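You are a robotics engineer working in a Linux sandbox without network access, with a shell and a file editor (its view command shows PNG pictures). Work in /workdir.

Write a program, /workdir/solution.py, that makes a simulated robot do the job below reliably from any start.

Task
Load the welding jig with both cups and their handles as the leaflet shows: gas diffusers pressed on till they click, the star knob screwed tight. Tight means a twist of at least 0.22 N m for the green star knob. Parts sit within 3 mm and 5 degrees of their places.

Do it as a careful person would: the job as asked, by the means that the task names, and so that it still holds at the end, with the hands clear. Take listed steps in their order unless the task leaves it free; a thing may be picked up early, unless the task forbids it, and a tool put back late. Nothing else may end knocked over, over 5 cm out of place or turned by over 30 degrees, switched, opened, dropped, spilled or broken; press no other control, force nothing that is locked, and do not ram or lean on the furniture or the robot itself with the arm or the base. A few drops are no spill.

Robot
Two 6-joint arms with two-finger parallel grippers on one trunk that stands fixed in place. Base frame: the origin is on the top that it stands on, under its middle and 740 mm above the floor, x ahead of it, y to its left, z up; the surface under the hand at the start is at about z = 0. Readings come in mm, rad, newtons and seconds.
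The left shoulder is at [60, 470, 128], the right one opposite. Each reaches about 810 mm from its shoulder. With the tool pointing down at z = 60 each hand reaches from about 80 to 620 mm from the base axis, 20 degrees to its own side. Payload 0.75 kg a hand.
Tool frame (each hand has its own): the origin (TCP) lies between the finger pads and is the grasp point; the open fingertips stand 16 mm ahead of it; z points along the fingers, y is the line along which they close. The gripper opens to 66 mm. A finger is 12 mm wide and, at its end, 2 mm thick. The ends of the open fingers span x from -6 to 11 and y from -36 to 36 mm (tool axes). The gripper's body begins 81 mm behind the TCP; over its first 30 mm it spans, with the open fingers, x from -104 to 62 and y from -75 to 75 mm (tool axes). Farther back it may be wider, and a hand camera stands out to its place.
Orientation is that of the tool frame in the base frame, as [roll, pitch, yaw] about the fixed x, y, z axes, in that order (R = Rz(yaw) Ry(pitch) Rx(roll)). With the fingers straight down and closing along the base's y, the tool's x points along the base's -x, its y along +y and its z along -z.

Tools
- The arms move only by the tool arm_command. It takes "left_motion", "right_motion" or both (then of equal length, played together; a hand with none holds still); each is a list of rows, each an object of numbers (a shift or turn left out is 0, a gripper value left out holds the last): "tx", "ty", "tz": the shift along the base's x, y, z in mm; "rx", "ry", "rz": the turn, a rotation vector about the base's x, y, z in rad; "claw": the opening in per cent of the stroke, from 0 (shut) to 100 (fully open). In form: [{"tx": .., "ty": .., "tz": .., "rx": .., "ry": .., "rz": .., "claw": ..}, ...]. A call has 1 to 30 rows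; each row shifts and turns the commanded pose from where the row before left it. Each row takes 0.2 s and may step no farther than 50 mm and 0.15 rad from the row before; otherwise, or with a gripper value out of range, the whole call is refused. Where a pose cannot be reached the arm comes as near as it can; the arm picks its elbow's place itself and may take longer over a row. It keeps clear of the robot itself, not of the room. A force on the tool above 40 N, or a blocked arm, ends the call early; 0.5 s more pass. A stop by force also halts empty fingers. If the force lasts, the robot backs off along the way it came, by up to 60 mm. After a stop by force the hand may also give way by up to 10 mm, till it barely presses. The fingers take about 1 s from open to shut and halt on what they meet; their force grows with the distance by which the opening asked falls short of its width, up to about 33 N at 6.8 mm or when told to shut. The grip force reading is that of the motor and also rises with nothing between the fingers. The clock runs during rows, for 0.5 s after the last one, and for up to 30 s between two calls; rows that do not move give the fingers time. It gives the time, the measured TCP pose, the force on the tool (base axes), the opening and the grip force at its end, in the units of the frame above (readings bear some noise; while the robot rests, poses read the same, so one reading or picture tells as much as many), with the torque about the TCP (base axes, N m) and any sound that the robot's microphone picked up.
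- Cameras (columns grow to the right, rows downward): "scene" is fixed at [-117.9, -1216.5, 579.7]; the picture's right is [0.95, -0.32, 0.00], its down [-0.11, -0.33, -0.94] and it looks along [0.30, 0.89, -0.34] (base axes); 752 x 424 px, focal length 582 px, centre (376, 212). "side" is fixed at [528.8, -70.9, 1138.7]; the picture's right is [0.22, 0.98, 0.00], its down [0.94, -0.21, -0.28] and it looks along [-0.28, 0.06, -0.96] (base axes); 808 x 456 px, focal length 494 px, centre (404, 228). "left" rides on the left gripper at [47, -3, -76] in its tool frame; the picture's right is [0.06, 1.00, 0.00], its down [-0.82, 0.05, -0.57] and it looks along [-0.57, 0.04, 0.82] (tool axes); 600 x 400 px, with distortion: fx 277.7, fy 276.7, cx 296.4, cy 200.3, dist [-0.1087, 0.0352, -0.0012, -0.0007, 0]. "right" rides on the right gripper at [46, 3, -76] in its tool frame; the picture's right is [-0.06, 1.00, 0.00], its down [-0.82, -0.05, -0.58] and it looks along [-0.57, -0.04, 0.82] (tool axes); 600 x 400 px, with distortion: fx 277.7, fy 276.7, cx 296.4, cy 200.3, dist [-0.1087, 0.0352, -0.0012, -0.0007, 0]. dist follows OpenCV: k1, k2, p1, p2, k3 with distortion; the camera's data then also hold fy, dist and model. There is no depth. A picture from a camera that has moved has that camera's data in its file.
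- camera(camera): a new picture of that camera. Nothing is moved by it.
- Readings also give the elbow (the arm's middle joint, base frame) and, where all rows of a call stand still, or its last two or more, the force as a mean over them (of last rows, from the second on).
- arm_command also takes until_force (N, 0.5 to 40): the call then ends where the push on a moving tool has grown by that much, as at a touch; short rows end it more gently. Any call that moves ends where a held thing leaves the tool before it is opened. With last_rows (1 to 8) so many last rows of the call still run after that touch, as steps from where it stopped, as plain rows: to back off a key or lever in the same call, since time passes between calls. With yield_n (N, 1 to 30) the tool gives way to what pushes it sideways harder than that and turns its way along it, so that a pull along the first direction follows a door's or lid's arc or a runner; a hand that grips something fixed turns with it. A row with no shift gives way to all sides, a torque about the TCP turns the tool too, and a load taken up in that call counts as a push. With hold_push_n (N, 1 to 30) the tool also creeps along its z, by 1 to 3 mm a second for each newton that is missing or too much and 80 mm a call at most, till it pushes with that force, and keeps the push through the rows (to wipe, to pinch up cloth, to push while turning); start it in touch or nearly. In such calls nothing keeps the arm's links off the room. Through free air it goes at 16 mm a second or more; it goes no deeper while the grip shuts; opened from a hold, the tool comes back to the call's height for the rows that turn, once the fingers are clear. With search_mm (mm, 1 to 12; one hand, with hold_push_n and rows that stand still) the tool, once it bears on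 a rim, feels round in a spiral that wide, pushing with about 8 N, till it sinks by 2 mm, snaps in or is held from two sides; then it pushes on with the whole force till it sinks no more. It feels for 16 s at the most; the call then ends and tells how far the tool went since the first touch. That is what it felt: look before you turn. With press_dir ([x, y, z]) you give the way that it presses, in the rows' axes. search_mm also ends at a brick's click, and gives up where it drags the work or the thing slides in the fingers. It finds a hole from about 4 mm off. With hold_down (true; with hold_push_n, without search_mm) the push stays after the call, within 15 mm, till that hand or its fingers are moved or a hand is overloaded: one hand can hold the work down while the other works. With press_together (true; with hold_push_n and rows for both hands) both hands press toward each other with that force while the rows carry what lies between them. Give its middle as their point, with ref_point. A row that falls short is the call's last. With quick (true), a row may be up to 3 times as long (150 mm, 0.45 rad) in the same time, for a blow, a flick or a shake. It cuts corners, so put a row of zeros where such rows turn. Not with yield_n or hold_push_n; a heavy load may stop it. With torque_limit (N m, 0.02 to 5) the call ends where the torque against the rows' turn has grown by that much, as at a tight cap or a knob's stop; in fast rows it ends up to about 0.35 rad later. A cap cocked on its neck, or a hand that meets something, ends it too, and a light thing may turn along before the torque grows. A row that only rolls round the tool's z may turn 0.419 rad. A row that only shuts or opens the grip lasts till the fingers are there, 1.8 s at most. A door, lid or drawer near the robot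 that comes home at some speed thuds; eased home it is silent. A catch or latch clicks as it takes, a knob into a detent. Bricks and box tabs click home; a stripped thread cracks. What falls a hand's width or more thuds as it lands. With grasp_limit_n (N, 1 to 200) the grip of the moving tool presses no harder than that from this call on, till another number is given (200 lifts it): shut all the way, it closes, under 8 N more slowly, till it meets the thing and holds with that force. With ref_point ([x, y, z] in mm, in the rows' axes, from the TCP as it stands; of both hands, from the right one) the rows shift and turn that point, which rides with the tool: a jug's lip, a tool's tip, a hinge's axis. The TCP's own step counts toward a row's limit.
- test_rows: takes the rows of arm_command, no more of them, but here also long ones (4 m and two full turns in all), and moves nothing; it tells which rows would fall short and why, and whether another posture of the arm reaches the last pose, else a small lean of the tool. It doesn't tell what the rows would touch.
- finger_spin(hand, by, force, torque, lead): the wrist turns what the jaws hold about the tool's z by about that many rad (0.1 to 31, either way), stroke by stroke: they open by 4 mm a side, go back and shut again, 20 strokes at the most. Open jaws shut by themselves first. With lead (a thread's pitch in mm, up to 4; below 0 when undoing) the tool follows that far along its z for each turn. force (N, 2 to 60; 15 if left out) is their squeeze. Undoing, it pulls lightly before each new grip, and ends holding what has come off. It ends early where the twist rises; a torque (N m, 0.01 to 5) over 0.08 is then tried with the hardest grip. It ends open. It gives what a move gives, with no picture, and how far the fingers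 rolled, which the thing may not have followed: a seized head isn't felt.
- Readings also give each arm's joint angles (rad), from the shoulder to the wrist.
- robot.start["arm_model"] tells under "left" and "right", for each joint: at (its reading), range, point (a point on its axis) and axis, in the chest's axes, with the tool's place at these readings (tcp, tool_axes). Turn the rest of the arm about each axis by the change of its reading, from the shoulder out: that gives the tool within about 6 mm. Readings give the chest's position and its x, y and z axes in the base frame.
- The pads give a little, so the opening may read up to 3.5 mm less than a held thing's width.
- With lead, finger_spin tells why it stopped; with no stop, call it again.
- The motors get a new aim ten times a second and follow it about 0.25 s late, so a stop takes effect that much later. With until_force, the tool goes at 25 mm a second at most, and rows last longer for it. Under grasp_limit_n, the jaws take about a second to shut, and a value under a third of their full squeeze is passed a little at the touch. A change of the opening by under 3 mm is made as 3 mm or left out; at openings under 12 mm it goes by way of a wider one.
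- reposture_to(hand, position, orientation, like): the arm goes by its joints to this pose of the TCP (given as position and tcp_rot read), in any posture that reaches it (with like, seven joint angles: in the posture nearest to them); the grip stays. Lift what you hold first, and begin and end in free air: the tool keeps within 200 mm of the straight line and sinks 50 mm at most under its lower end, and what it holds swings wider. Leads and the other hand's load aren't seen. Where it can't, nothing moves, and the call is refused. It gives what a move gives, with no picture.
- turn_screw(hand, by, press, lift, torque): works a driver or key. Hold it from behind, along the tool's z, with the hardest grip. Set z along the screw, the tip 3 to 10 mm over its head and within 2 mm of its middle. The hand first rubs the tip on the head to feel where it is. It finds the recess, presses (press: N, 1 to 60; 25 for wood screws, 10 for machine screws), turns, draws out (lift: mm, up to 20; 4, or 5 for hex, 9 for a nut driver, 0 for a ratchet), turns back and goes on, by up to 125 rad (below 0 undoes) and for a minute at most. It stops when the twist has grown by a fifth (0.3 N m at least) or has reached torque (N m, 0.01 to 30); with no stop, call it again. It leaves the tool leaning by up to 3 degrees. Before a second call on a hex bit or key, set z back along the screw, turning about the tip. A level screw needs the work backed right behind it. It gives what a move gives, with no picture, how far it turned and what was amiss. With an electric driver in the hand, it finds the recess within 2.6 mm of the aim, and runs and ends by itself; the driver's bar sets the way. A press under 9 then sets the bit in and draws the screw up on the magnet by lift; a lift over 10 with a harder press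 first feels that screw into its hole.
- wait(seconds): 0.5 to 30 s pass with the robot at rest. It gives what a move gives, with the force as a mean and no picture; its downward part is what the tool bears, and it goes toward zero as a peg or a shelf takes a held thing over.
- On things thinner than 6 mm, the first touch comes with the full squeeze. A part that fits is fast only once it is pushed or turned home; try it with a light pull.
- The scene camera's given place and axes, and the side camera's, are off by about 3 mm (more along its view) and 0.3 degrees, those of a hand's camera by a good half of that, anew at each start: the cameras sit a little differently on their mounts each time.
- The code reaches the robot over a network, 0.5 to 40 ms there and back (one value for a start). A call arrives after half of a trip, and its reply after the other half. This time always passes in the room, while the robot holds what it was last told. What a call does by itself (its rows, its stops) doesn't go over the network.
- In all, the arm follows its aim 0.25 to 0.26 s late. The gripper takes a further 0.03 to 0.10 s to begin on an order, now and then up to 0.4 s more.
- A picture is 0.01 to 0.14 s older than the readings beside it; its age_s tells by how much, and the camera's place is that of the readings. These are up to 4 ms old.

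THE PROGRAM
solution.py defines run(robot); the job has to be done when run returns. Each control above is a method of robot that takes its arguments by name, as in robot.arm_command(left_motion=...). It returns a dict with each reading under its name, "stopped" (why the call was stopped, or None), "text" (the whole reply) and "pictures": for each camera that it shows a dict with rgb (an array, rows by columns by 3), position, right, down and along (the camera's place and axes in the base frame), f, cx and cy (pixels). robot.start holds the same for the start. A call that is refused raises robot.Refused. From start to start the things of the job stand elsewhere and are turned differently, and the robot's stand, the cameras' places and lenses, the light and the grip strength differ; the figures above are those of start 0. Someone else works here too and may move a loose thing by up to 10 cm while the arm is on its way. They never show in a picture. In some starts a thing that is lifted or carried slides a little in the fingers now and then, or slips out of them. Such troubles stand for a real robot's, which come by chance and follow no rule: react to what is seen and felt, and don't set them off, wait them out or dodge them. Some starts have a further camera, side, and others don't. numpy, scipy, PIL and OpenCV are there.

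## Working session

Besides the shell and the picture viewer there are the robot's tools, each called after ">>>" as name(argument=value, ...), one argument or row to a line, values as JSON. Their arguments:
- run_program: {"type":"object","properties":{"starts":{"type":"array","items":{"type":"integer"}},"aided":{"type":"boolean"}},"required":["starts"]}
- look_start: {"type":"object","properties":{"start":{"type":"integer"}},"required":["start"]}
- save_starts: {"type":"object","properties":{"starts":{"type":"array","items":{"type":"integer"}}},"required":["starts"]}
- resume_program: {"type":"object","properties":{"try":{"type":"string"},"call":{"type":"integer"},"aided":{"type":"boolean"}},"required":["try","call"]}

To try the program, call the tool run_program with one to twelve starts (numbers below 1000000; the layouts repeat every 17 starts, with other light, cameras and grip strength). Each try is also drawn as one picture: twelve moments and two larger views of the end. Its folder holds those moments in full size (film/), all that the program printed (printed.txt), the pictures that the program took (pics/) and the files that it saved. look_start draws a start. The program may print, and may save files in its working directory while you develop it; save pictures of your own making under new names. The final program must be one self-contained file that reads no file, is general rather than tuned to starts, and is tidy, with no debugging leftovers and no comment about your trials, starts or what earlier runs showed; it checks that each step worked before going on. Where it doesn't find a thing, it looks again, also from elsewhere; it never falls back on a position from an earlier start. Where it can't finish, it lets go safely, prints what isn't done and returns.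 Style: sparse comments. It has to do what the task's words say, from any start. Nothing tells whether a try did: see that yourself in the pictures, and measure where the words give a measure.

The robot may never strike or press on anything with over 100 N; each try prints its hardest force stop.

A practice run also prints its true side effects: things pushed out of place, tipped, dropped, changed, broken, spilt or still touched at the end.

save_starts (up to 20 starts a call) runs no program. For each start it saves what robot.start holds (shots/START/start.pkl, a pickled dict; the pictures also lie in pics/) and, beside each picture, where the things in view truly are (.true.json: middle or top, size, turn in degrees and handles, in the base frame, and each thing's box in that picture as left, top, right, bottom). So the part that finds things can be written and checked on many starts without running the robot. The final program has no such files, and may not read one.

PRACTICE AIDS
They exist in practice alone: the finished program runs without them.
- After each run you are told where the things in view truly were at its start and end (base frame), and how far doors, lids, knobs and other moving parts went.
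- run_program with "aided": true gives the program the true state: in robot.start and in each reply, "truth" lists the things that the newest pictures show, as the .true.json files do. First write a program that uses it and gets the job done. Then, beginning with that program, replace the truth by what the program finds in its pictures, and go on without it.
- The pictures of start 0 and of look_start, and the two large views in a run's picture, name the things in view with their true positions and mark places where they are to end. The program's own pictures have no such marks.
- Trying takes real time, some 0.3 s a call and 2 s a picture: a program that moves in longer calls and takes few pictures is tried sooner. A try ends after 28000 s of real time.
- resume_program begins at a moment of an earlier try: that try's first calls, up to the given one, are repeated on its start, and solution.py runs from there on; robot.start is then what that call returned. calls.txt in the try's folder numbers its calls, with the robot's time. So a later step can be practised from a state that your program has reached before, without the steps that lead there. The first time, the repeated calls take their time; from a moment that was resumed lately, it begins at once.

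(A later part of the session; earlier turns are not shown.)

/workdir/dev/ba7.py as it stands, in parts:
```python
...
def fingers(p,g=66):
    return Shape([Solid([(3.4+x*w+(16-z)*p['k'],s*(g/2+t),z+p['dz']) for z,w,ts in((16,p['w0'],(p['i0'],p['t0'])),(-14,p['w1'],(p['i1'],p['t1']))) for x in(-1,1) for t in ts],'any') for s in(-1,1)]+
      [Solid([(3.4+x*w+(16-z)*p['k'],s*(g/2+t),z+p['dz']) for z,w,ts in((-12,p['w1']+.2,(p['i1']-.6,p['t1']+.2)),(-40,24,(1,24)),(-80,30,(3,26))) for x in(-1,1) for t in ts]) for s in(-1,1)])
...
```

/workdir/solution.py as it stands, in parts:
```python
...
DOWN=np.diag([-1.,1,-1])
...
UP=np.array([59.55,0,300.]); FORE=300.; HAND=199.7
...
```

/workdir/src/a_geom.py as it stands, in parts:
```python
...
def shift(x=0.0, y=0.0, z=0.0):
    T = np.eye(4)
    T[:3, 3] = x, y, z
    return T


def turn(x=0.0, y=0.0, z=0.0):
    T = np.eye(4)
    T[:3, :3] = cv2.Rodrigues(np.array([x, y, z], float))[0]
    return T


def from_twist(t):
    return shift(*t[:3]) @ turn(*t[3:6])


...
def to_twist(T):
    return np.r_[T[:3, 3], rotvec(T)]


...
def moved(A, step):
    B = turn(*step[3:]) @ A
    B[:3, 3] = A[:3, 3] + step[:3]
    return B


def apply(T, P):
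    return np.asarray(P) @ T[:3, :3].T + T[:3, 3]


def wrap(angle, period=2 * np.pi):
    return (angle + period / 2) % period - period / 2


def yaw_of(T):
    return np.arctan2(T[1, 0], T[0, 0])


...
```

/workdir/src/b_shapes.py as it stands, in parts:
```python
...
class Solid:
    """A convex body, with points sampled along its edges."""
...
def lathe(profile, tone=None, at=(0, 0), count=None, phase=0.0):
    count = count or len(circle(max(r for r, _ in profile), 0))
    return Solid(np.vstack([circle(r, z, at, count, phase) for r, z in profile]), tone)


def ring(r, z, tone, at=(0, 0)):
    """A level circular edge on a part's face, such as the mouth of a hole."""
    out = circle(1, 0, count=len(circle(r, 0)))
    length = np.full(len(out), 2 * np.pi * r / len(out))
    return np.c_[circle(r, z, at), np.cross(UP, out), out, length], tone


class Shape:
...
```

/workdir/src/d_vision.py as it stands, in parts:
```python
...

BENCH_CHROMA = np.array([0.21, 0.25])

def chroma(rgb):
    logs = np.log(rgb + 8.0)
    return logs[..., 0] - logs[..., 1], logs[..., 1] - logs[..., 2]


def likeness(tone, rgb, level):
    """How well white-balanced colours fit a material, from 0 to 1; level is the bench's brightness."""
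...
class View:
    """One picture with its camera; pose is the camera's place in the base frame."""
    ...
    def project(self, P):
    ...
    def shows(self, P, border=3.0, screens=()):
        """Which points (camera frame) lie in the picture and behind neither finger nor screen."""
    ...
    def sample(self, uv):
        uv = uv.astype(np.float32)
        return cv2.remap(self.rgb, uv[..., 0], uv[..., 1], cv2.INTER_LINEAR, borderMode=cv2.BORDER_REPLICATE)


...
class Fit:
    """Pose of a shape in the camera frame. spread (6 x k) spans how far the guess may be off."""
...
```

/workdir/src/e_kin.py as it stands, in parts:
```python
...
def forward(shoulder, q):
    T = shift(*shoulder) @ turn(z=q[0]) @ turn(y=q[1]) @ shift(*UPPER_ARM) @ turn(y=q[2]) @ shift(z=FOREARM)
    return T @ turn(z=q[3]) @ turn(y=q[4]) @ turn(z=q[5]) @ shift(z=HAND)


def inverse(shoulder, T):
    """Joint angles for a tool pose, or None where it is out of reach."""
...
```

View /tmp/d.png

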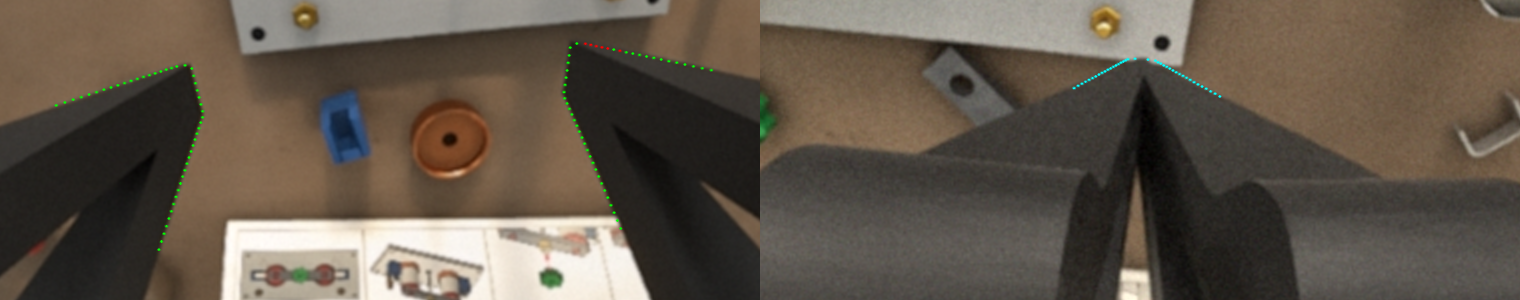

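```bash
cd /workdir; cat > src/c_parts.py <<'E'
# The jig's frame is the world frame: origin on the bench under the stud, the nipples at +x.
PLATE_TOP, STUD_TOP = 14.3, 135.0
STATION, BLOCK_AT, HANDLE_AT, NIPPLE = 60.0, 105.5, 98.7, (43.8, 100.1)
SIDES = (1, -1)


def jig_shape():
    z = PLATE_TOP
    solids = [box((-65, 65), (-145, 145), (0, z), "plate", 3),
              lathe([(4, z + 8), (4, STUD_TOP - 1.2), (2.8, STUD_TOP)], "any"), lathe([(8, z), (8, z + 9)])]
    for s in SIDES:
        at = NIPPLE[0], s * NIPPLE[1]
        solids += [lathe([(8.6, z), (8.6, z + 4.8)], "brass", at, 6),
                   lathe([(4, z + 4.8), (4, z + 16.4), (3, z + 17.4)], "brass", at)]
    return Shape(solids, [ring(4.8, z + 0.8, "dark", (52 * a, 132.1 * b)) for a in SIDES for b in SIDES])


def block_shape():
    wall = (13, 24), (6.7, 24), (6.7, 42), (9, 45), (13, 45)
    back = (15, 24), (7, 24), (7, 45), (15, 45)
    return Shape([box((-15, 15), (-13, 13), (0, 24), "blue"),
                  Solid([(x, y, z) for y in (-6.7, 6.7) for x, z in back], "blue"),
                  *(Solid([(x, s * y, z) for x in (-15, 15) for y, z in wall], "blue") for s in SIDES)])


def handle_shape():
    """The handle as it lies on the bench: its back at +x, its legs at +y and -y."""
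    bend = [(5.5 + 8 * np.sin(a), 11 + 8 * np.cos(a), np.sin(a), np.cos(a)) for a in np.linspace(0, np.pi / 2, 4)]
    path = [(-13.5, 19, 0, 1)] + bend
    path += [(x, -y, nx, -ny) for x, y, nx, ny in path[::-1]]
    return Shape(Solid([(x - d * nx, y - d * ny, z) for x, y, nx, ny in ends for d in (0, 2) for z in (0, 12)], "grey")
                 for ends in zip(path, path[1:]))


def knob_shape():
    lobe = [(r, s * w, z) for r, w in ((15.5, 5), (20.9, 2.65)) for s in SIDES for z in (10, 24)]
    return Shape([lathe([(8, 0), (8, 10)]), lathe([(16.5, 10), (16.5, 24)], "green"),
                  *(Solid(apply(turn(z=k * 2 * np.pi / 7), lobe), "green") for k in range(7))], [ring(4.2, 24, "dark")])


def leaflet_shape():
    """Its frame lies at the middle of the lower edge; the sheet leans back toward +x."""
    sheet = Solid([(x + d, y, z) for x, z in ((0, 1), (134, 265)) for d in (0, 1.5) for y in (-210, 210)], "plate", 6)
    return Shape([sheet, Solid([(x, y, z) for x, z in ((8, 0), (193, 0), (120, 220)) for y in (-200, 200)])])


TIP = np.array([3.4, 0.0, 15.7])
STROKE = 66.0


def finger_shape(opening, tone=None):
    """Both fingers in the tool frame, from sections of depth, half width, inner and outer face."""
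    sections = (0, 5, 0, 2.2), (30, 12.3, 1.2, 10.8), (56, 22, 2.3, 21), (97, 30, 4, 24)
    return Shape(Solid([(TIP[0] + a * w, s * (opening / 2 + y), TIP[2] - depth)
                        for depth, w, *faces in sections[k:k + 2] for y in faces for a in SIDES], None if k else tone)
                 for s in SIDES for k in range(3))


def finger_screen(opening):
    """What the fingers hide from the hand camera, with their round roots."""
    roots = [box((-5, 22), (s * opening / 2, s * (opening / 2 + 30)), (-85, -42)) for s in SIDES]
    return Shape(finger_shape(opening).solids + roots)


GRIPPER_BODY = [box((-25, 30), (-76, 76), (-130, -81)), box((25, 62), (-18, 18), (-105, -66)),
                Solid([(x, y, z) for y in (-26, 26) for x, z in
                       ((-25, -100), (-60, -81), (-80, -81), (-104, -105), (-104, -140), (-25, -150))]),
                box((-35, 35), (-35, 35), (-235, -130))]
JIG, LEAFLET = jig_shape(), leaflet_shape()


class Kind:
    """A sort of part. period: the turn that maps it onto itself (0 if round); width, grip_z: where it is held;
    travel: how far it sinks from first touch to its seat."""

    def __init__(self, name, shape, tone, period, width, grip_z, travel, seats):
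        self.name, self.shape, self.tone, self.period = name, shape, tone, period
        self.width, self.grip_z, self.travel, self.seats = width, grip_z, travel, seats
        self.height = shape.corners[:, 2].max()
        self.radius = norm(shape.corners[:, :2], axis=1).max()


def stations(z):
    return [shift(0, s * STATION, PLATE_TOP + z) for s in SIDES]


def outward(y, z):
    return [shift(0, s * y, PLATE_TOP + z) @ turn(z=s * np.pi / 2) for s in SIDES]


NEST = Kind("copper nest", Shape([lathe([(29, 0), (29, 18)], "copper")]), "copper", 0, 58, 6, 9, stations(0))
BLOCK = Kind("blue handle block", block_shape(), "blue", 2 * np.pi, 26, 22, 9, outward(BLOCK_AT, 0))
DIFFUSER = Kind("gas diffuser", Shape([lathe([(9, 0), (9, 23)], "brass"),
                                       lathe([(8, 23), (8, 50), (6.5, 53)], "brass")]),
                "brass", 0, 18, 16, 12.6, [shift(NIPPLE[0], s * NIPPLE[1], PLATE_TOP + 4.8) for s in SIDES])
CUP = Kind("steel cup", Shape([lathe([(25, 0), (25, 62)])], [ring(24.6, 62, "ridge")]),
           "grey", 0, 50, 44, 8, stations(10))
HANDLE = Kind("cup handle", handle_shape(), "grey", 2 * np.pi, 38, 3, 21,
              [T @ turn(x=np.pi / 2) @ shift(z=-6) for T in outward(HANDLE_AT, 43)])
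DISC = Kind("red pressure disc", Shape([lathe([(21, 0), (23, 6)]), lathe([(25, 6), (25, 16)], "red"),
                                        lathe([(7, 16), (7, 30.5), (5.5, 32)], "red")]),
            "red", 0, 14, 20, 6, stations(66))
BAR = Kind("grey clamp bar", Shape([box((-80, 80), (-13, 13), (0, 12), "grey")],
                                   [ring(r, 12, "any", (x, 0)) for r, x in ((7.7, -60), (4.7, 0), (7.7, 60))]),
           "grey", np.pi, 26, 3.5, STUD_TOP - PLATE_TOP - 82, [shift(z=PLATE_TOP + 82) @ turn(z=np.pi / 2)])
COLLAR = Kind("brass collar", Shape([lathe([(11, 0), (11, 12)], "brass")], [ring(4.5, 12, "dark")]),
              "brass", 0, 22, 3.5, STUD_TOP - PLATE_TOP - 94, [shift(z=PLATE_TOP + 94)])
KNOB = Kind("green star knob", knob_shape(), "green", 2 * np.pi / 7, 40, 13, STUD_TOP - PLATE_TOP - 106,
            [shift(z=PLATE_TOP + 106)])
LEAFLET_ORDER = NEST, BLOCK, DIFFUSER, CUP, HANDLE, DISC, BAR, COLLAR, KNOB


E
cat > src/f_arm.py <<'E'
class Trouble(Exception):
    """A step did not work out."""


def joint_lag(q):
    """How far each joint rests beyond its command after moving forward (row 0) or backward (row 1)."""
    upper, fore = np.sin(q[1] + 0.2), np.sin(q[1] + q[2])
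    return np.array([[-2.7, 0.5 + 5 * upper, -1, -3.5, -4.5, -5],
                     [2.7, 22 * upper + 21 * fore, 4 + 12 * fore, 3.5, 4.5, 5]]) / 1000


class Arm:
    """One arm, steered in the jig's frame. It learns its own errors from pictures of the jig."""

    # joint zeros, base shift and turn, camera mount shift and turn, sag of shoulder and elbow
    DOUBT = np.array([0.005, 0.03, 0.03, 0.05, 0.05, 0.05, 25, 25, 8, 0.002, 0.002, 0.06,
                      1.2, 1.2, 2, 0.003, 0.003, 0.003, 0.004, 0.004])
    SCATTER = np.array([0.35, 0.35, 0.35, 0.0018, 0.0018, 0.0018])

    def __init__(self, robot, name):
        self.robot, self.name = robot, name
        self.side = 1 if name == "left" else -1
        start = robot.start
        self.shoulder = np.round(np.add(start["chest position"], start["arm_model"][name]["point"][1]))
        self.note(start)
        self.command = self.read
        self.given_mount = inv(self.read) @ View(start["pictures"][name]).pose
        self.rough_base = np.eye(4)
        self.errors = np.zeros(len(self.DOUBT))
        self.covariance = np.diag(self.DOUBT ** 2)
        self.sightings = []
        self.trim = np.eye(4)
        self.extra_lag = np.zeros((2, 6))
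        self.gain, self.level = np.ones(3, np.float32), 85.0

    # ---- state

    def note(self, reply):
        self.reply = reply
        self.read = shift(*reply[self.name + "_position"])
        self.read[:3, :3] = Rotation.from_euler("xyz", reply[self.name + "_tcp_rot"]).as_matrix()
        self.q = inverse(self.shoulder, self.read)
        if self.q is None:
            self.q = np.delete(reply[self.name + "_joint angles"], 2) * [-self.side, 1, 1, -self.side, 1, -self.side]
        self.opening = reply[self.name + "_finger_gap"]

    def base(self, errors=None):
        return from_twist((self.errors if errors is None else errors)[6:12]) @ self.rough_base

    def mount(self, errors=None):
        return self.given_mount @ from_twist((self.errors if errors is None else errors)[12:18])

    @staticmethod
    def joint_errors(q, errors):
        fore = np.sin(q[1] + q[2])
        return errors[:6] + [0, errors[18] * (np.sin(q[1] + 0.2) + fore), errors[19] * fore, 0, 0, 0]

    def model(self, q, errors=None):
        errors = self.errors if errors is None else errors
        return self.base(errors) @ forward(self.shoulder, q + self.joint_errors(q, errors))

    @property
    def pose(self):
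        return self.model(self.q) @ self.trim

    @property
    def foot(self):
        return apply(self.base(), self.shoulder)

    def joints_for(self, T):
        q = inverse(self.shoulder, inv(self.base()) @ T @ inv(self.trim))
        return None if q is None else q - self.joint_errors(q - self.errors[:6], self.errors)

    def ease(self, T):
        """How far (rad) the nearest joint stays from its limit at tool pose T; below 0 if out of reach."""
        q = self.joints_for(T)
        if q is None:
            return -1.0
        return min((q - [-2.9, -1.7, 0.5, -2.0, 0.25, -2.98]).min(), ([2.9, 1.19, 3.0, 2.0, 2.15, 2.98] - q).min())

    # ---- self-calibration

    def look(self):
        view = View(self.robot.camera(camera=self.name)["pictures"][self.name])
        view.rgb *= self.gain
        view.level = self.level
        view.screens = [(finger_screen(self.opening), inv(self.mount()))]
        view.pose = self.pose @ self.mount()
        return view

    def sighting_error(self, q, seen, errors):
        """q is None for a sighting of the fingers."""
        camera = self.mount(errors) if q is None else self.model(q, errors) @ self.mount(errors)
        return to_twist(inv(camera @ seen))

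    def sighting_slope(self, q, seen):
        now = self.sighting_error(q, seen, self.errors)
        steps = np.diag(self.DOUBT * 1e-3)
        return now, np.array([self.sighting_error(q, seen, self.errors + s) - now for s in steps]).T / np.diag(steps)

    def scatter(self, q):
        T = self.model(q)
        return np.array([to_twist(T @ from_twist(s) @ inv(T)) for s in np.diag(self.SCATTER)]).T

    def jig_spread(self):
        _, J = self.sighting_slope(self.q, inv(self.model(self.q) @ self.mount()))
        S = 1.5 * self.scatter(self.q)
        return np.linalg.cholesky(J @ self.covariance @ J.T + S @ S.T + 1e-10 * np.eye(6))

    def learn(self, q, fit):
        """Takes in a fit of the jig at joint angles q, or of the fingers (q is None)."""
        S = np.diag([0.3, 0.3, 0.3, 0.002, 0.002, 0.002]) if q is None else self.scatter(q)
        weight = np.linalg.solve(np.eye(6) + fit.info @ S @ S.T, fit.info)
        self.sightings.append([q, fit.pose, weight, None])
        early = len(self.sightings) <= 12
        for _ in range(2 if early else 1):
            for sighting in self.sightings if early else self.sightings[-1:]:
                error, J = self.sighting_slope(*sighting[:2])
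                sighting[3] = J.T @ sighting[2] @ np.c_[J, J @ self.errors - error]
            total = sum(sighting[3] for sighting in self.sightings)
            self.covariance = inv(total[:, :-1] + np.diag(self.DOUBT ** -2.0))
            self.errors = self.covariance @ total[:, -1]

    # ---- motion

    def call(self, tool, **arguments):
        self.note(getattr(self.robot, tool)(**arguments))
        return self.reply

    def anchor(self):
        """Makes the commanded pose known exactly. Only in free air."""
        position = self.read[:3, 3] + 4 * UP
        angles = Rotation.from_matrix(self.read[:3, :3]).as_euler("xyz")
        self.command = shift(z=4) @ self.read
        self.call("reposture_to", hand=self.name, position=position.tolist(), orientation=angles.tolist())

    def rows_to(self, commands):
        rows, last = [], self.command
        for command in commands:
            step = gap(last, command)
            count = int(max(norm(step[:3]) / 49, norm(step[3:]) / 0.148)) + 1
            rows += [dict(zip(("tx", "ty", "tz", "rx", "ry", "rz"), (step / count).tolist())) for _ in range(count)]
            last = command
        return rows

    def play(self, commands, opening=None, rest=0, **options):
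        """Sends commanded poses (as the robot reads them) row by row."""
        rows = self.rows_to(commands) + [{"tx": 0.0} for _ in range(rest)]
        if opening is not None:
            rows[0]["claw"] = float(np.clip(100 * opening / STROKE, 0, 100))
        for first in range(0, len(rows), 30):
            reply = self.call("arm_command", **{self.name + "_motion": rows[first:first + 30]}, **options)
            if reply["stopped"] or "out of reach" in reply["text"]:
                self.command = self.read
                raise Trouble(f"the {self.name} arm stopped: {reply['stopped'] or 'out of reach'}")
        self.command = commands[-1] if commands else self.command

    def command_for(self, q, way):
        """The command that brings the joints to rest at q, each moving its way (1, -1, or 0 to stay)."""
        forth, back = joint_lag(q) + self.extra_lag
        return forward(self.shoulder, q - (forth + back) / 2 - way * (forth - back) / 2)

    def follow(self, path, free=True, **options):
        """Moves through joint positions, leading each joint by its friction."""
        at, way, run, commands = self.q.copy(), np.zeros(6), np.zeros(6), []
        for q in path:
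            moving = np.abs(q - at) > 0.0005
            now = np.where(moving, np.sign(q - at), way)
            run = np.where(now == way, run, 0) + np.abs(q - at) * moving
            at, way = np.where(moving, q, at), now
            commands.append(self.command_for(q, way))
        before = self.q
        self.play(commands, **options)
        if free:
            miss = np.clip(self.q - path[-1], -0.006, 0.006)
            telling = (run > 0.004) | (np.abs(self.q - before) > 0.002) | (miss * way < -0.001)
            self.extra_lag += 0.35 * miss * telling * [way > 0, way < 0]

    def glide(self, poses, **options):
        path = [self.joints_for(T) for T in poses]
        if any(q is None for q in path):
            raise Trouble(f"the {self.name} arm cannot reach")
        self.follow(path, **options)

    def line(self, T, step=25.0, **options):
        start = self.pose
        way = gap(start, T)
        count = int(max(norm(way[:3]) / step, norm(way[3:]) / 0.12)) + 1
        self.glide([moved(start, way * k / count) for k in range(1, count + 1)], **options)

    def settle(self, T, tolerance=0.35, point=TIP, tries=7):
        """Nudges until point (tool frame) is where tool pose T puts it."""
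        for _ in range(tries):
            way = gap(self.pose @ shift(*point), T @ shift(*point))
            if norm(way[:3] * [1, 1, 0.4]) < tolerance and norm(way[3:]) < 0.012:
                return
            self.glide([T])

    def polar(self, T):
        """Heading, radius and height about the shoulder, two leans, and the roll of the hand."""
        x, y, _ = T[:3, 3] - self.foot
        heading = np.arctan2(y, x)
        local = turn(z=-heading) @ T
        axis = np.cross(-UP, local[:3, 2])
        lean = axis / (norm(axis) + 1e-12) * np.arccos(np.clip(-local[2, 2], -1, 1))
        roll = -yaw_of(turn(*-lean) @ local @ DOWN.T)
        q = self.joints_for(T)
        near = roll if q is None else q[5]
        return np.array([heading, np.hypot(x, y), T[2, 3], lean[0], lean[1], near + wrap(roll - near)])

    def from_polar(self, heading, radius, z, sideways=0.0, inward=0.0, roll=0.0):
        return (shift(*self.foot[:2]) @ turn(z=heading) @ shift(radius, 0, z)
                @ turn(sideways, inward) @ turn(z=-roll) @ DOWN)

    def arc(self, start, end):
        """Poses round the shoulder from start to end; the hand leans outward where it could not reach otherwise."""
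        a, b = self.polar(start), self.polar(end)
        d = b - a
        length = norm([d[0] * (a[1] + b[1]) / 2, d[1], d[2]])
        count = int(max(length / 42, norm([d[0] - d[5], d[3], d[4]]) / 0.13, abs(d[0]) / 0.15)) + 1
        poses = []
        for k in range(1, count):
            leaning = (self.from_polar(*(a + d * k / count - [0, 0, 0, 0, lean, 0])) for lean in np.arange(0, 0.7, 0.05))
            poses.append(next((T for T in leaning if self.ease(T) > -0.04), None))
        return [T for T in poses if T is not None] + [end]


E
cat > src/g_bench.py <<'E'
def from_above(view, z, xs, ys):
    """The picture laid onto the level plane at height z, and where that plane shows."""
    X, Y = np.meshgrid(xs, ys, indexing="ij")
    P = apply(inv(view.pose), np.stack([X, Y, np.full(X.shape, z)], -1))
    return view.sample(view.project(P)), view.shows(P.reshape(-1, 3)).reshape(X.shape)


def balance(arm, view):
    """Sets the camera's white balance and brightness by the bench top."""
    colours = cv2.GaussianBlur(view.rgb[:130], (0, 0), 2).reshape(-1, 3)
    a, b = chroma(colours)
    brown = colours[(a + b > 0.22) & (a + b < 0.8)]
    if len(brown) > 2000:
        a, b = np.median(chroma(brown), axis=1)
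        change = np.exp([BENCH_CHROMA[0] - a, 0, b - BENCH_CHROMA[1]]).astype(np.float32)
        arm.gain, view.rgb = arm.gain * change, view.rgb * change
        arm.level = view.level = float(np.median(brown))


def spot_plate(view):
    """Rough pose of the jig's plate: the best light rectangle of its size on the bench."""
    cell = 5.0
    xs, ys = np.arange(-50, 600, cell), np.arange(-450, 450, cell)
    colours, seen = from_above(view, PLATE_TOP, xs, ys)
    plate = ((likeness("plate", colours, view.level) - 0.5) * seen).astype(np.float32)
    X, Y = np.meshgrid(*[np.arange(-40, 41) * cell] * 2, indexing="ij")
    found = []
    for yaw in np.radians(np.arange(-90, 90, 4)):
        u, v = np.abs(X * np.cos(yaw) + Y * np.sin(yaw)), np.abs(Y * np.cos(yaw) - X * np.sin(yaw))
        pattern = 2.0 * ((u < 65) & (v < 145)) - ((u < 95) & (v < 175))
        score = cv2.filter2D(plate, -1, pattern.astype(np.float32), borderType=cv2.BORDER_CONSTANT)
        i, j = np.unravel_index(score.argmax(), score.shape)
        found.append((score[i, j], xs[i], ys[j], yaw))
    _, x, y, yaw = max(found)
    return shift(x, y) @ turn(z=yaw)


E
sed -i 's/BENCH_CHROMA = np.array(\[0.21, 0.25\])/BENCH_CHROMA = np.array([0.19, 0.23])/' src/d_vision.py
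cat > dev/logwrap.py <<'E'


import pickle, time, traceback
class Log:
    def __init__(s,robot):
        s.r=robot; s.start=robot.start; s.Refused=robot.Refused; s.log=[('start',{},s.slim(robot.start))]; s.notes=[]
    def slim(s,r):
        d={k:v for k,v in r.items() if k!='pictures'}
        d['pictures']={c:{k:v for k,v in p.items() if k!='rgb'} for c,p in r.get('pictures',{}).items()}
        return d
    def __getattr__(s,name):
        def call(**kw):
            t=time.time(); r=getattr(s.r,name)(**kw); d=s.slim(r); d['wall']=time.time()-t; d['cpu']=time.process_time()
            d['stack']=[f.name for f in traceback.extract_stack()[4:-1]]; s.log.append((name,kw,d)); return r
        return call
_run=run
def dbg(tag,*a,**k):
    LOG.notes.append((len(LOG.log)-1,tag,a,k))
def run(robot):
    global LOG
    np.set_printoptions(precision=2,suppress=True,linewidth=200)
    LOG=Log(robot)
    try: _run(LOG)
    finally:
        pickle.dump(LOG.log,open('log.pkl','wb')); pickle.dump(LOG.notes,open('notes.pkl','wb'))
E
cat > dev/t1.py <<'E'
def sight(arm, view):
    fit = Fit(view, JIG, inv(arm.model(arm.q) @ arm.mount()), arm.jig_spread(), tries=600)
    if fit.support > .7 and fit.length > 200: arm.learn(arm.q, fit)
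    dbg('jig', arm.name, fit.support, fit.length, getattr(fit,'strain',0), arm.errors.copy(), np.sqrt(np.diag(arm.covariance)), arm.q, fit.pose)
def run(robot):
    arms = [Arm(robot, n) for n in ("left", "right")]
    for a in arms:
        a.anchor()
        a.glide(a.arc(a.pose, shift(255, a.side*250, 280) @ turn(z=-a.side*np.pi/2) @ DOWN), rest=1)
    rng=np.random.default_rng(0)
    for a in arms:
        v = a.look(); balance(a, v)
        a.rough_base = inv(spot_plate(v))
        sight(a, v)
        v.screens=[]; f=Fit(v, finger_shape(a.opening,'any'), inv(a.mount()), [1.5,1.5,2,.002,.002,.002]); a.learn(None,f)
        s=a.side
        for x,y,z,yaw,pitch in [(0,130,200,-1.57,0),(-20,100,190,-.2,0.),(0,120,170,-2.6,0),(0,150,120,-1.57,-.5)]:
            a.glide(a.arc(a.pose, shift(x,s*y,z)@turn(z=s*yaw)@turn(y=pitch)@DOWN), rest=1)
            v=a.look(); sight(a,v)
        for k in range(6):
            T=shift(rng.uniform(-30,30),s*rng.uniform(90,130),100)@turn(z=-s*rng.uniform(0,1.5))@DOWN
            a.line(shift(z=25)@T); a.line(T,step=10); E=[gap(a.pose,T)]
            for i in range(6):
                a.glide([T]); E.append(gap(a.pose,T))
            dbg('settle',np.array(E)*[1,1,1,1000,1000,1000],a.extra_lag*1000)
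        a.line(shift(z=100)@a.pose)
        for x,y,z in [(70,210,290),(210,190,290),(340,190,290),(440,230,280),(480,480,280),(350,480,290),(230,480,290)]:
            T=a.base()@shift(x,s*y,z)@DOWN
            if a.ease(T)<0: dbg('skip',x,y); continue
            a.glide(a.arc(a.pose,T),rest=1)
            v=a.look(); sight(a,v); dbg('survey',a.name,a.pose@a.mount(),a.mount(),a.gain,a.level,a.base())
E
cat > dev/build.sh <<'E'
#!/bin/bash
cd /workdir; cat src/[a-y]_*.py $1 dev/logwrap.py > solution.py; python3 -m py_compile solution.py
E
chmod +x dev/build.sh; dev/build.sh dev/t1.py
```

```text
(no output)
```

>>> run_program(
  starts=[1,2,16],
  aided=true,
)

```text
start 1: the program crashed; ended at 11 s after 7 calls; force stops 0; side effects: none; picture: runs/008_start1/film.png
truly, at the start (base frame, mm): copper nest middle [459.0, -107.0, 9.0], turned 170.0 degrees; blue handle block middle [466.0, 53.0, 23.0], turned 176.0 degrees; small steel cup middle [440.0, 259.0, 31.0], turned 15.0 degrees; small cup handle middle [326.0, 258.0, 6.0], turned 52.0 degrees; red pressure disc middle [356.0, 177.0, 16.0], turned 76.0 degrees; copper nest middle [494.0, -577.0, 9.0], turned -57.0 degrees; blue handle block middle [432.0, -183.0, 23.0], turned 11.0 degrees; small steel cup middle [568.0, -371.0, 31.0], turned 14.0 degrees; small cup handle middle [409.0, -328.0, 6.0], turned -123.0 degrees; red pressure disc middle [495.0, -453.0, 16.0], turned -77.0 degrees; grey clamp bar middle [186.0, -318.0, 6.0], turned -144.0 degrees; brass collar middle [265.0, 215.0, 6.0], turned -30.0 degrees; gas diffuser middle [280.0, 93.0, 27.0], turned 0.0 degrees; gas diffuser middle [411.0, -473.0, 27.0], turned 173.0 degrees; green star knob middle [231.0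, -426.0, 12.0], turned 100.0 degrees; espresso mug middle [665.0, 473.0, 31.0], turned 110.0 degrees
truly, at the end (base frame, mm): copper nest middle [459.0, -107.0, 9.0], turned 170.0 degrees; blue handle block middle [466.0, 53.0, 23.0], turned 176.0 degrees; small steel cup middle [440.0, 259.0, 31.0], turned 15.0 degrees; small cup handle middle [326.0, 258.0, 6.0], turned 52.0 degrees; red pressure disc middle [356.0, 177.0, 16.0], turned 76.0 degrees; copper nest middle [494.0, -577.0, 9.0], turned -57.0 degrees; blue handle block middle [432.0, -183.0, 23.0], turned 11.0 degrees; small steel cup middle [568.0, -371.0, 31.0], turned 14.0 degrees; small cup handle middle [409.0, -328.0, 6.0], turned -123.0 degrees; red pressure disc middle [495.0, -453.0, 16.0], turned -77.0 degrees; grey clamp bar middle [186.0, -318.0, 6.0], turned -144.0 degrees; brass collar middle [265.0, 215.0, 6.0], turned -30.0 degrees; gas diffuser middle [280.0, 93.0, 27.0], turned 0.0 degrees; gas diffuser middle [411.0, -473.0, 27.0], turned 173.0 degrees; green star knob middle [231.0, -426.0, 12.0], turned 100.0 degrees; leaflet middle [638.0, -90.0, 133.0], turned -97.0 degrees
Traceback (most recent call last):
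  File "solution.py", line 796, in run
    try: _run(LOG)
         ~~~~^^^^^
  File "solution.py", line 760, in run
    a.glide(a.arc(a.pose, shift(x,s*y,z)@turn(z=s*yaw)@turn(y=pitch)@DOWN), rest=1)
    ~~~~~~~^^^^^^^^^^^^^^^^^^^^^^^^^^^^^^^^^^^^^^^^^^^^^^^^^^^^^^^^^^^^^^^^^^^^^^^^
  File "solution.py", line 660, in glide
    raise Trouble(f"the {self.name} arm cannot reach")
<run_path>.Trouble: the left arm cannot reach

start 2: the program ran to its end; ended at 152 s after 148 calls; force stops 0; side effects: none; picture: runs/008_start2/film.png
truly, at the start (base frame, mm): copper nest middle [57.0, 179.0, 9.0], turned 48.0 degrees; blue handle block middle [84.0, 336.0, 23.0], turned 50.0 degrees; small steel cup middle [204.0, 275.0, 31.0], turned -83.0 degrees; small cup handle middle [306.0, 184.0, 6.0], turned 52.0 degrees; red pressure disc middle [373.0, 395.0, 16.0], turned -9.0 degrees; copper nest middle [29.0, -327.0, 9.0], turned 87.0 degrees; blue handle block middle [401.0, 12.0, 23.0], turned -25.0 degrees; small steel cup middle [493.0, -369.0, 31.0], turned -87.0 degrees; small cup handle middle [337.0, -317.0, 6.0], turned -99.0 degrees; red pressure disc middle [264.0, -391.0, 16.0], turned -27.0 degrees; grey clamp bar middle [165.0, -244.0, 6.0], turned -112.0 degrees; brass collar middle [90.0, 7.0, 6.0], turned -107.0 degrees; gas diffuser middle [376.0, 230.0, 27.0], turned 136.0 degrees; gas diffuser middle [250.0, -194.0, 27.0], turned -76.0 degrees; green star knob middle [393.0, -110.0, 12.0], turned 101.0 degrees; leaflet middle [549.0, 81.0, 133.0], turned -93.0 degrees
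truly, at the end (base frame, mm): copper nest middle [57.0, 179.0, 9.0], turned 48.0 degrees; blue handle block middle [84.0, 336.0, 23.0], turned 50.0 degrees; small steel cup middle [204.0, 275.0, 31.0], turned -83.0 degrees; small cup handle middle [306.0, 184.0, 6.0], turned 52.0 degrees; red pressure disc middle [373.0, 395.0, 16.0], turned -9.0 degrees; copper nest middle [29.0, -327.0, 9.0], turned 87.0 degrees; blue handle block middle [401.0, 12.0, 23.0], turned -25.0 degrees; small steel cup middle [493.0, -369.0, 31.0], turned -87.0 degrees; small cup handle middle [337.0, -317.0, 6.0], turned -99.0 degrees; red pressure disc middle [264.0, -391.0, 16.0], turned -27.0 degrees; grey clamp bar middle [165.0, -244.0, 6.0], turned -112.0 degrees; brass collar middle [90.0, 7.0, 6.0], turned -107.0 degrees; gas diffuser middle [376.0, 230.0, 27.0], turned 136.0 degrees; gas diffuser middle [250.0, -194.0, 27.0], turned -76.0 degrees; green star knob middle [393.0, -110.0, 12.0], turned 101.0 degrees; espresso mug middle [565.0, 573.0, 31.0], turned 110.0 degrees

start 16: the program ran to its end; ended at 151 s after 148 calls; force stops 0; side effects: none; picture: runs/008_start16/film.png
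truly, at the start (base frame, mm): copper nest middle [234.0, 257.0, 9.0], turned 7.0 degrees; blue handle block middle [18.0, 206.0, 23.0], turned -138.0 degrees; small steel cup middle [137.0, 250.0, 31.0], turned -88.0 degrees; small cup handle middle [311.0, 251.0, 6.0], turned 104.0 degrees; red pressure disc middle [271.0, 454.0, 16.0], turned 75.0 degrees; copper nest middle [153.0, -139.0, 9.0], turned -58.0 degrees; blue handle block middle [355.0, -353.0, 23.0], turned -113.0 degrees; small steel cup middle [29.0, -248.0, 31.0], turned 173.0 degrees; small cup handle middle [308.0, -188.0, 6.0], turned -136.0 degrees; red pressure disc middle [490.0, -365.0, 16.0], turned -106.0 degrees; grey clamp bar middle [341.0, 71.0, 6.0], turned 135.0 degrees; brass collar middle [367.0, 206.0, 6.0], turned -176.0 degrees; gas diffuser middle [190.0, 386.0, 27.0], turned -26.0 degrees; gas diffuser middle [373.0, -100.0, 27.0], turned 48.0 degrees; green star knob middle [321.0, -56.0, 12.0], turned -11.0 degrees; leaflet middle [550.0, -66.0, 133.0], turned -81.0 degrees
truly, at the end (base frame, mm): copper nest middle [234.0, 257.0, 9.0], turned 7.0 degrees; blue handle block middle [18.0, 206.0, 23.0], turned -138.0 degrees; small steel cup middle [137.0, 250.0, 31.0], turned -88.0 degrees; small cup handle middle [311.0, 251.0, 6.0], turned 104.0 degrees; red pressure disc middle [271.0, 454.0, 16.0], turned 75.0 degrees; copper nest middle [153.0, -139.0, 9.0], turned -58.0 degrees; blue handle block middle [355.0, -353.0, 23.0], turned -113.0 degrees; small steel cup middle [29.0, -248.0, 31.0], turned 173.0 degrees; small cup handle middle [308.0, -188.0, 6.0], turned -136.0 degrees; red pressure disc middle [490.0, -365.0, 16.0], turned -106.0 degrees; grey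 clamp bar middle [341.0, 71.0, 6.0], turned 135.0 degrees; brass collar middle [367.0, 206.0, 6.0], turned -176.0 degrees; gas diffuser middle [190.0, 386.0, 27.0], turned -26.0 degrees; gas diffuser middle [373.0, -100.0, 27.0], turned 48.0 degrees; green star knob middle [321.0, -56.0, 12.0], turned -11.0 degrees; espresso mug middle [573.0, 407.0, 31.0], turned -75.0 degrees
```

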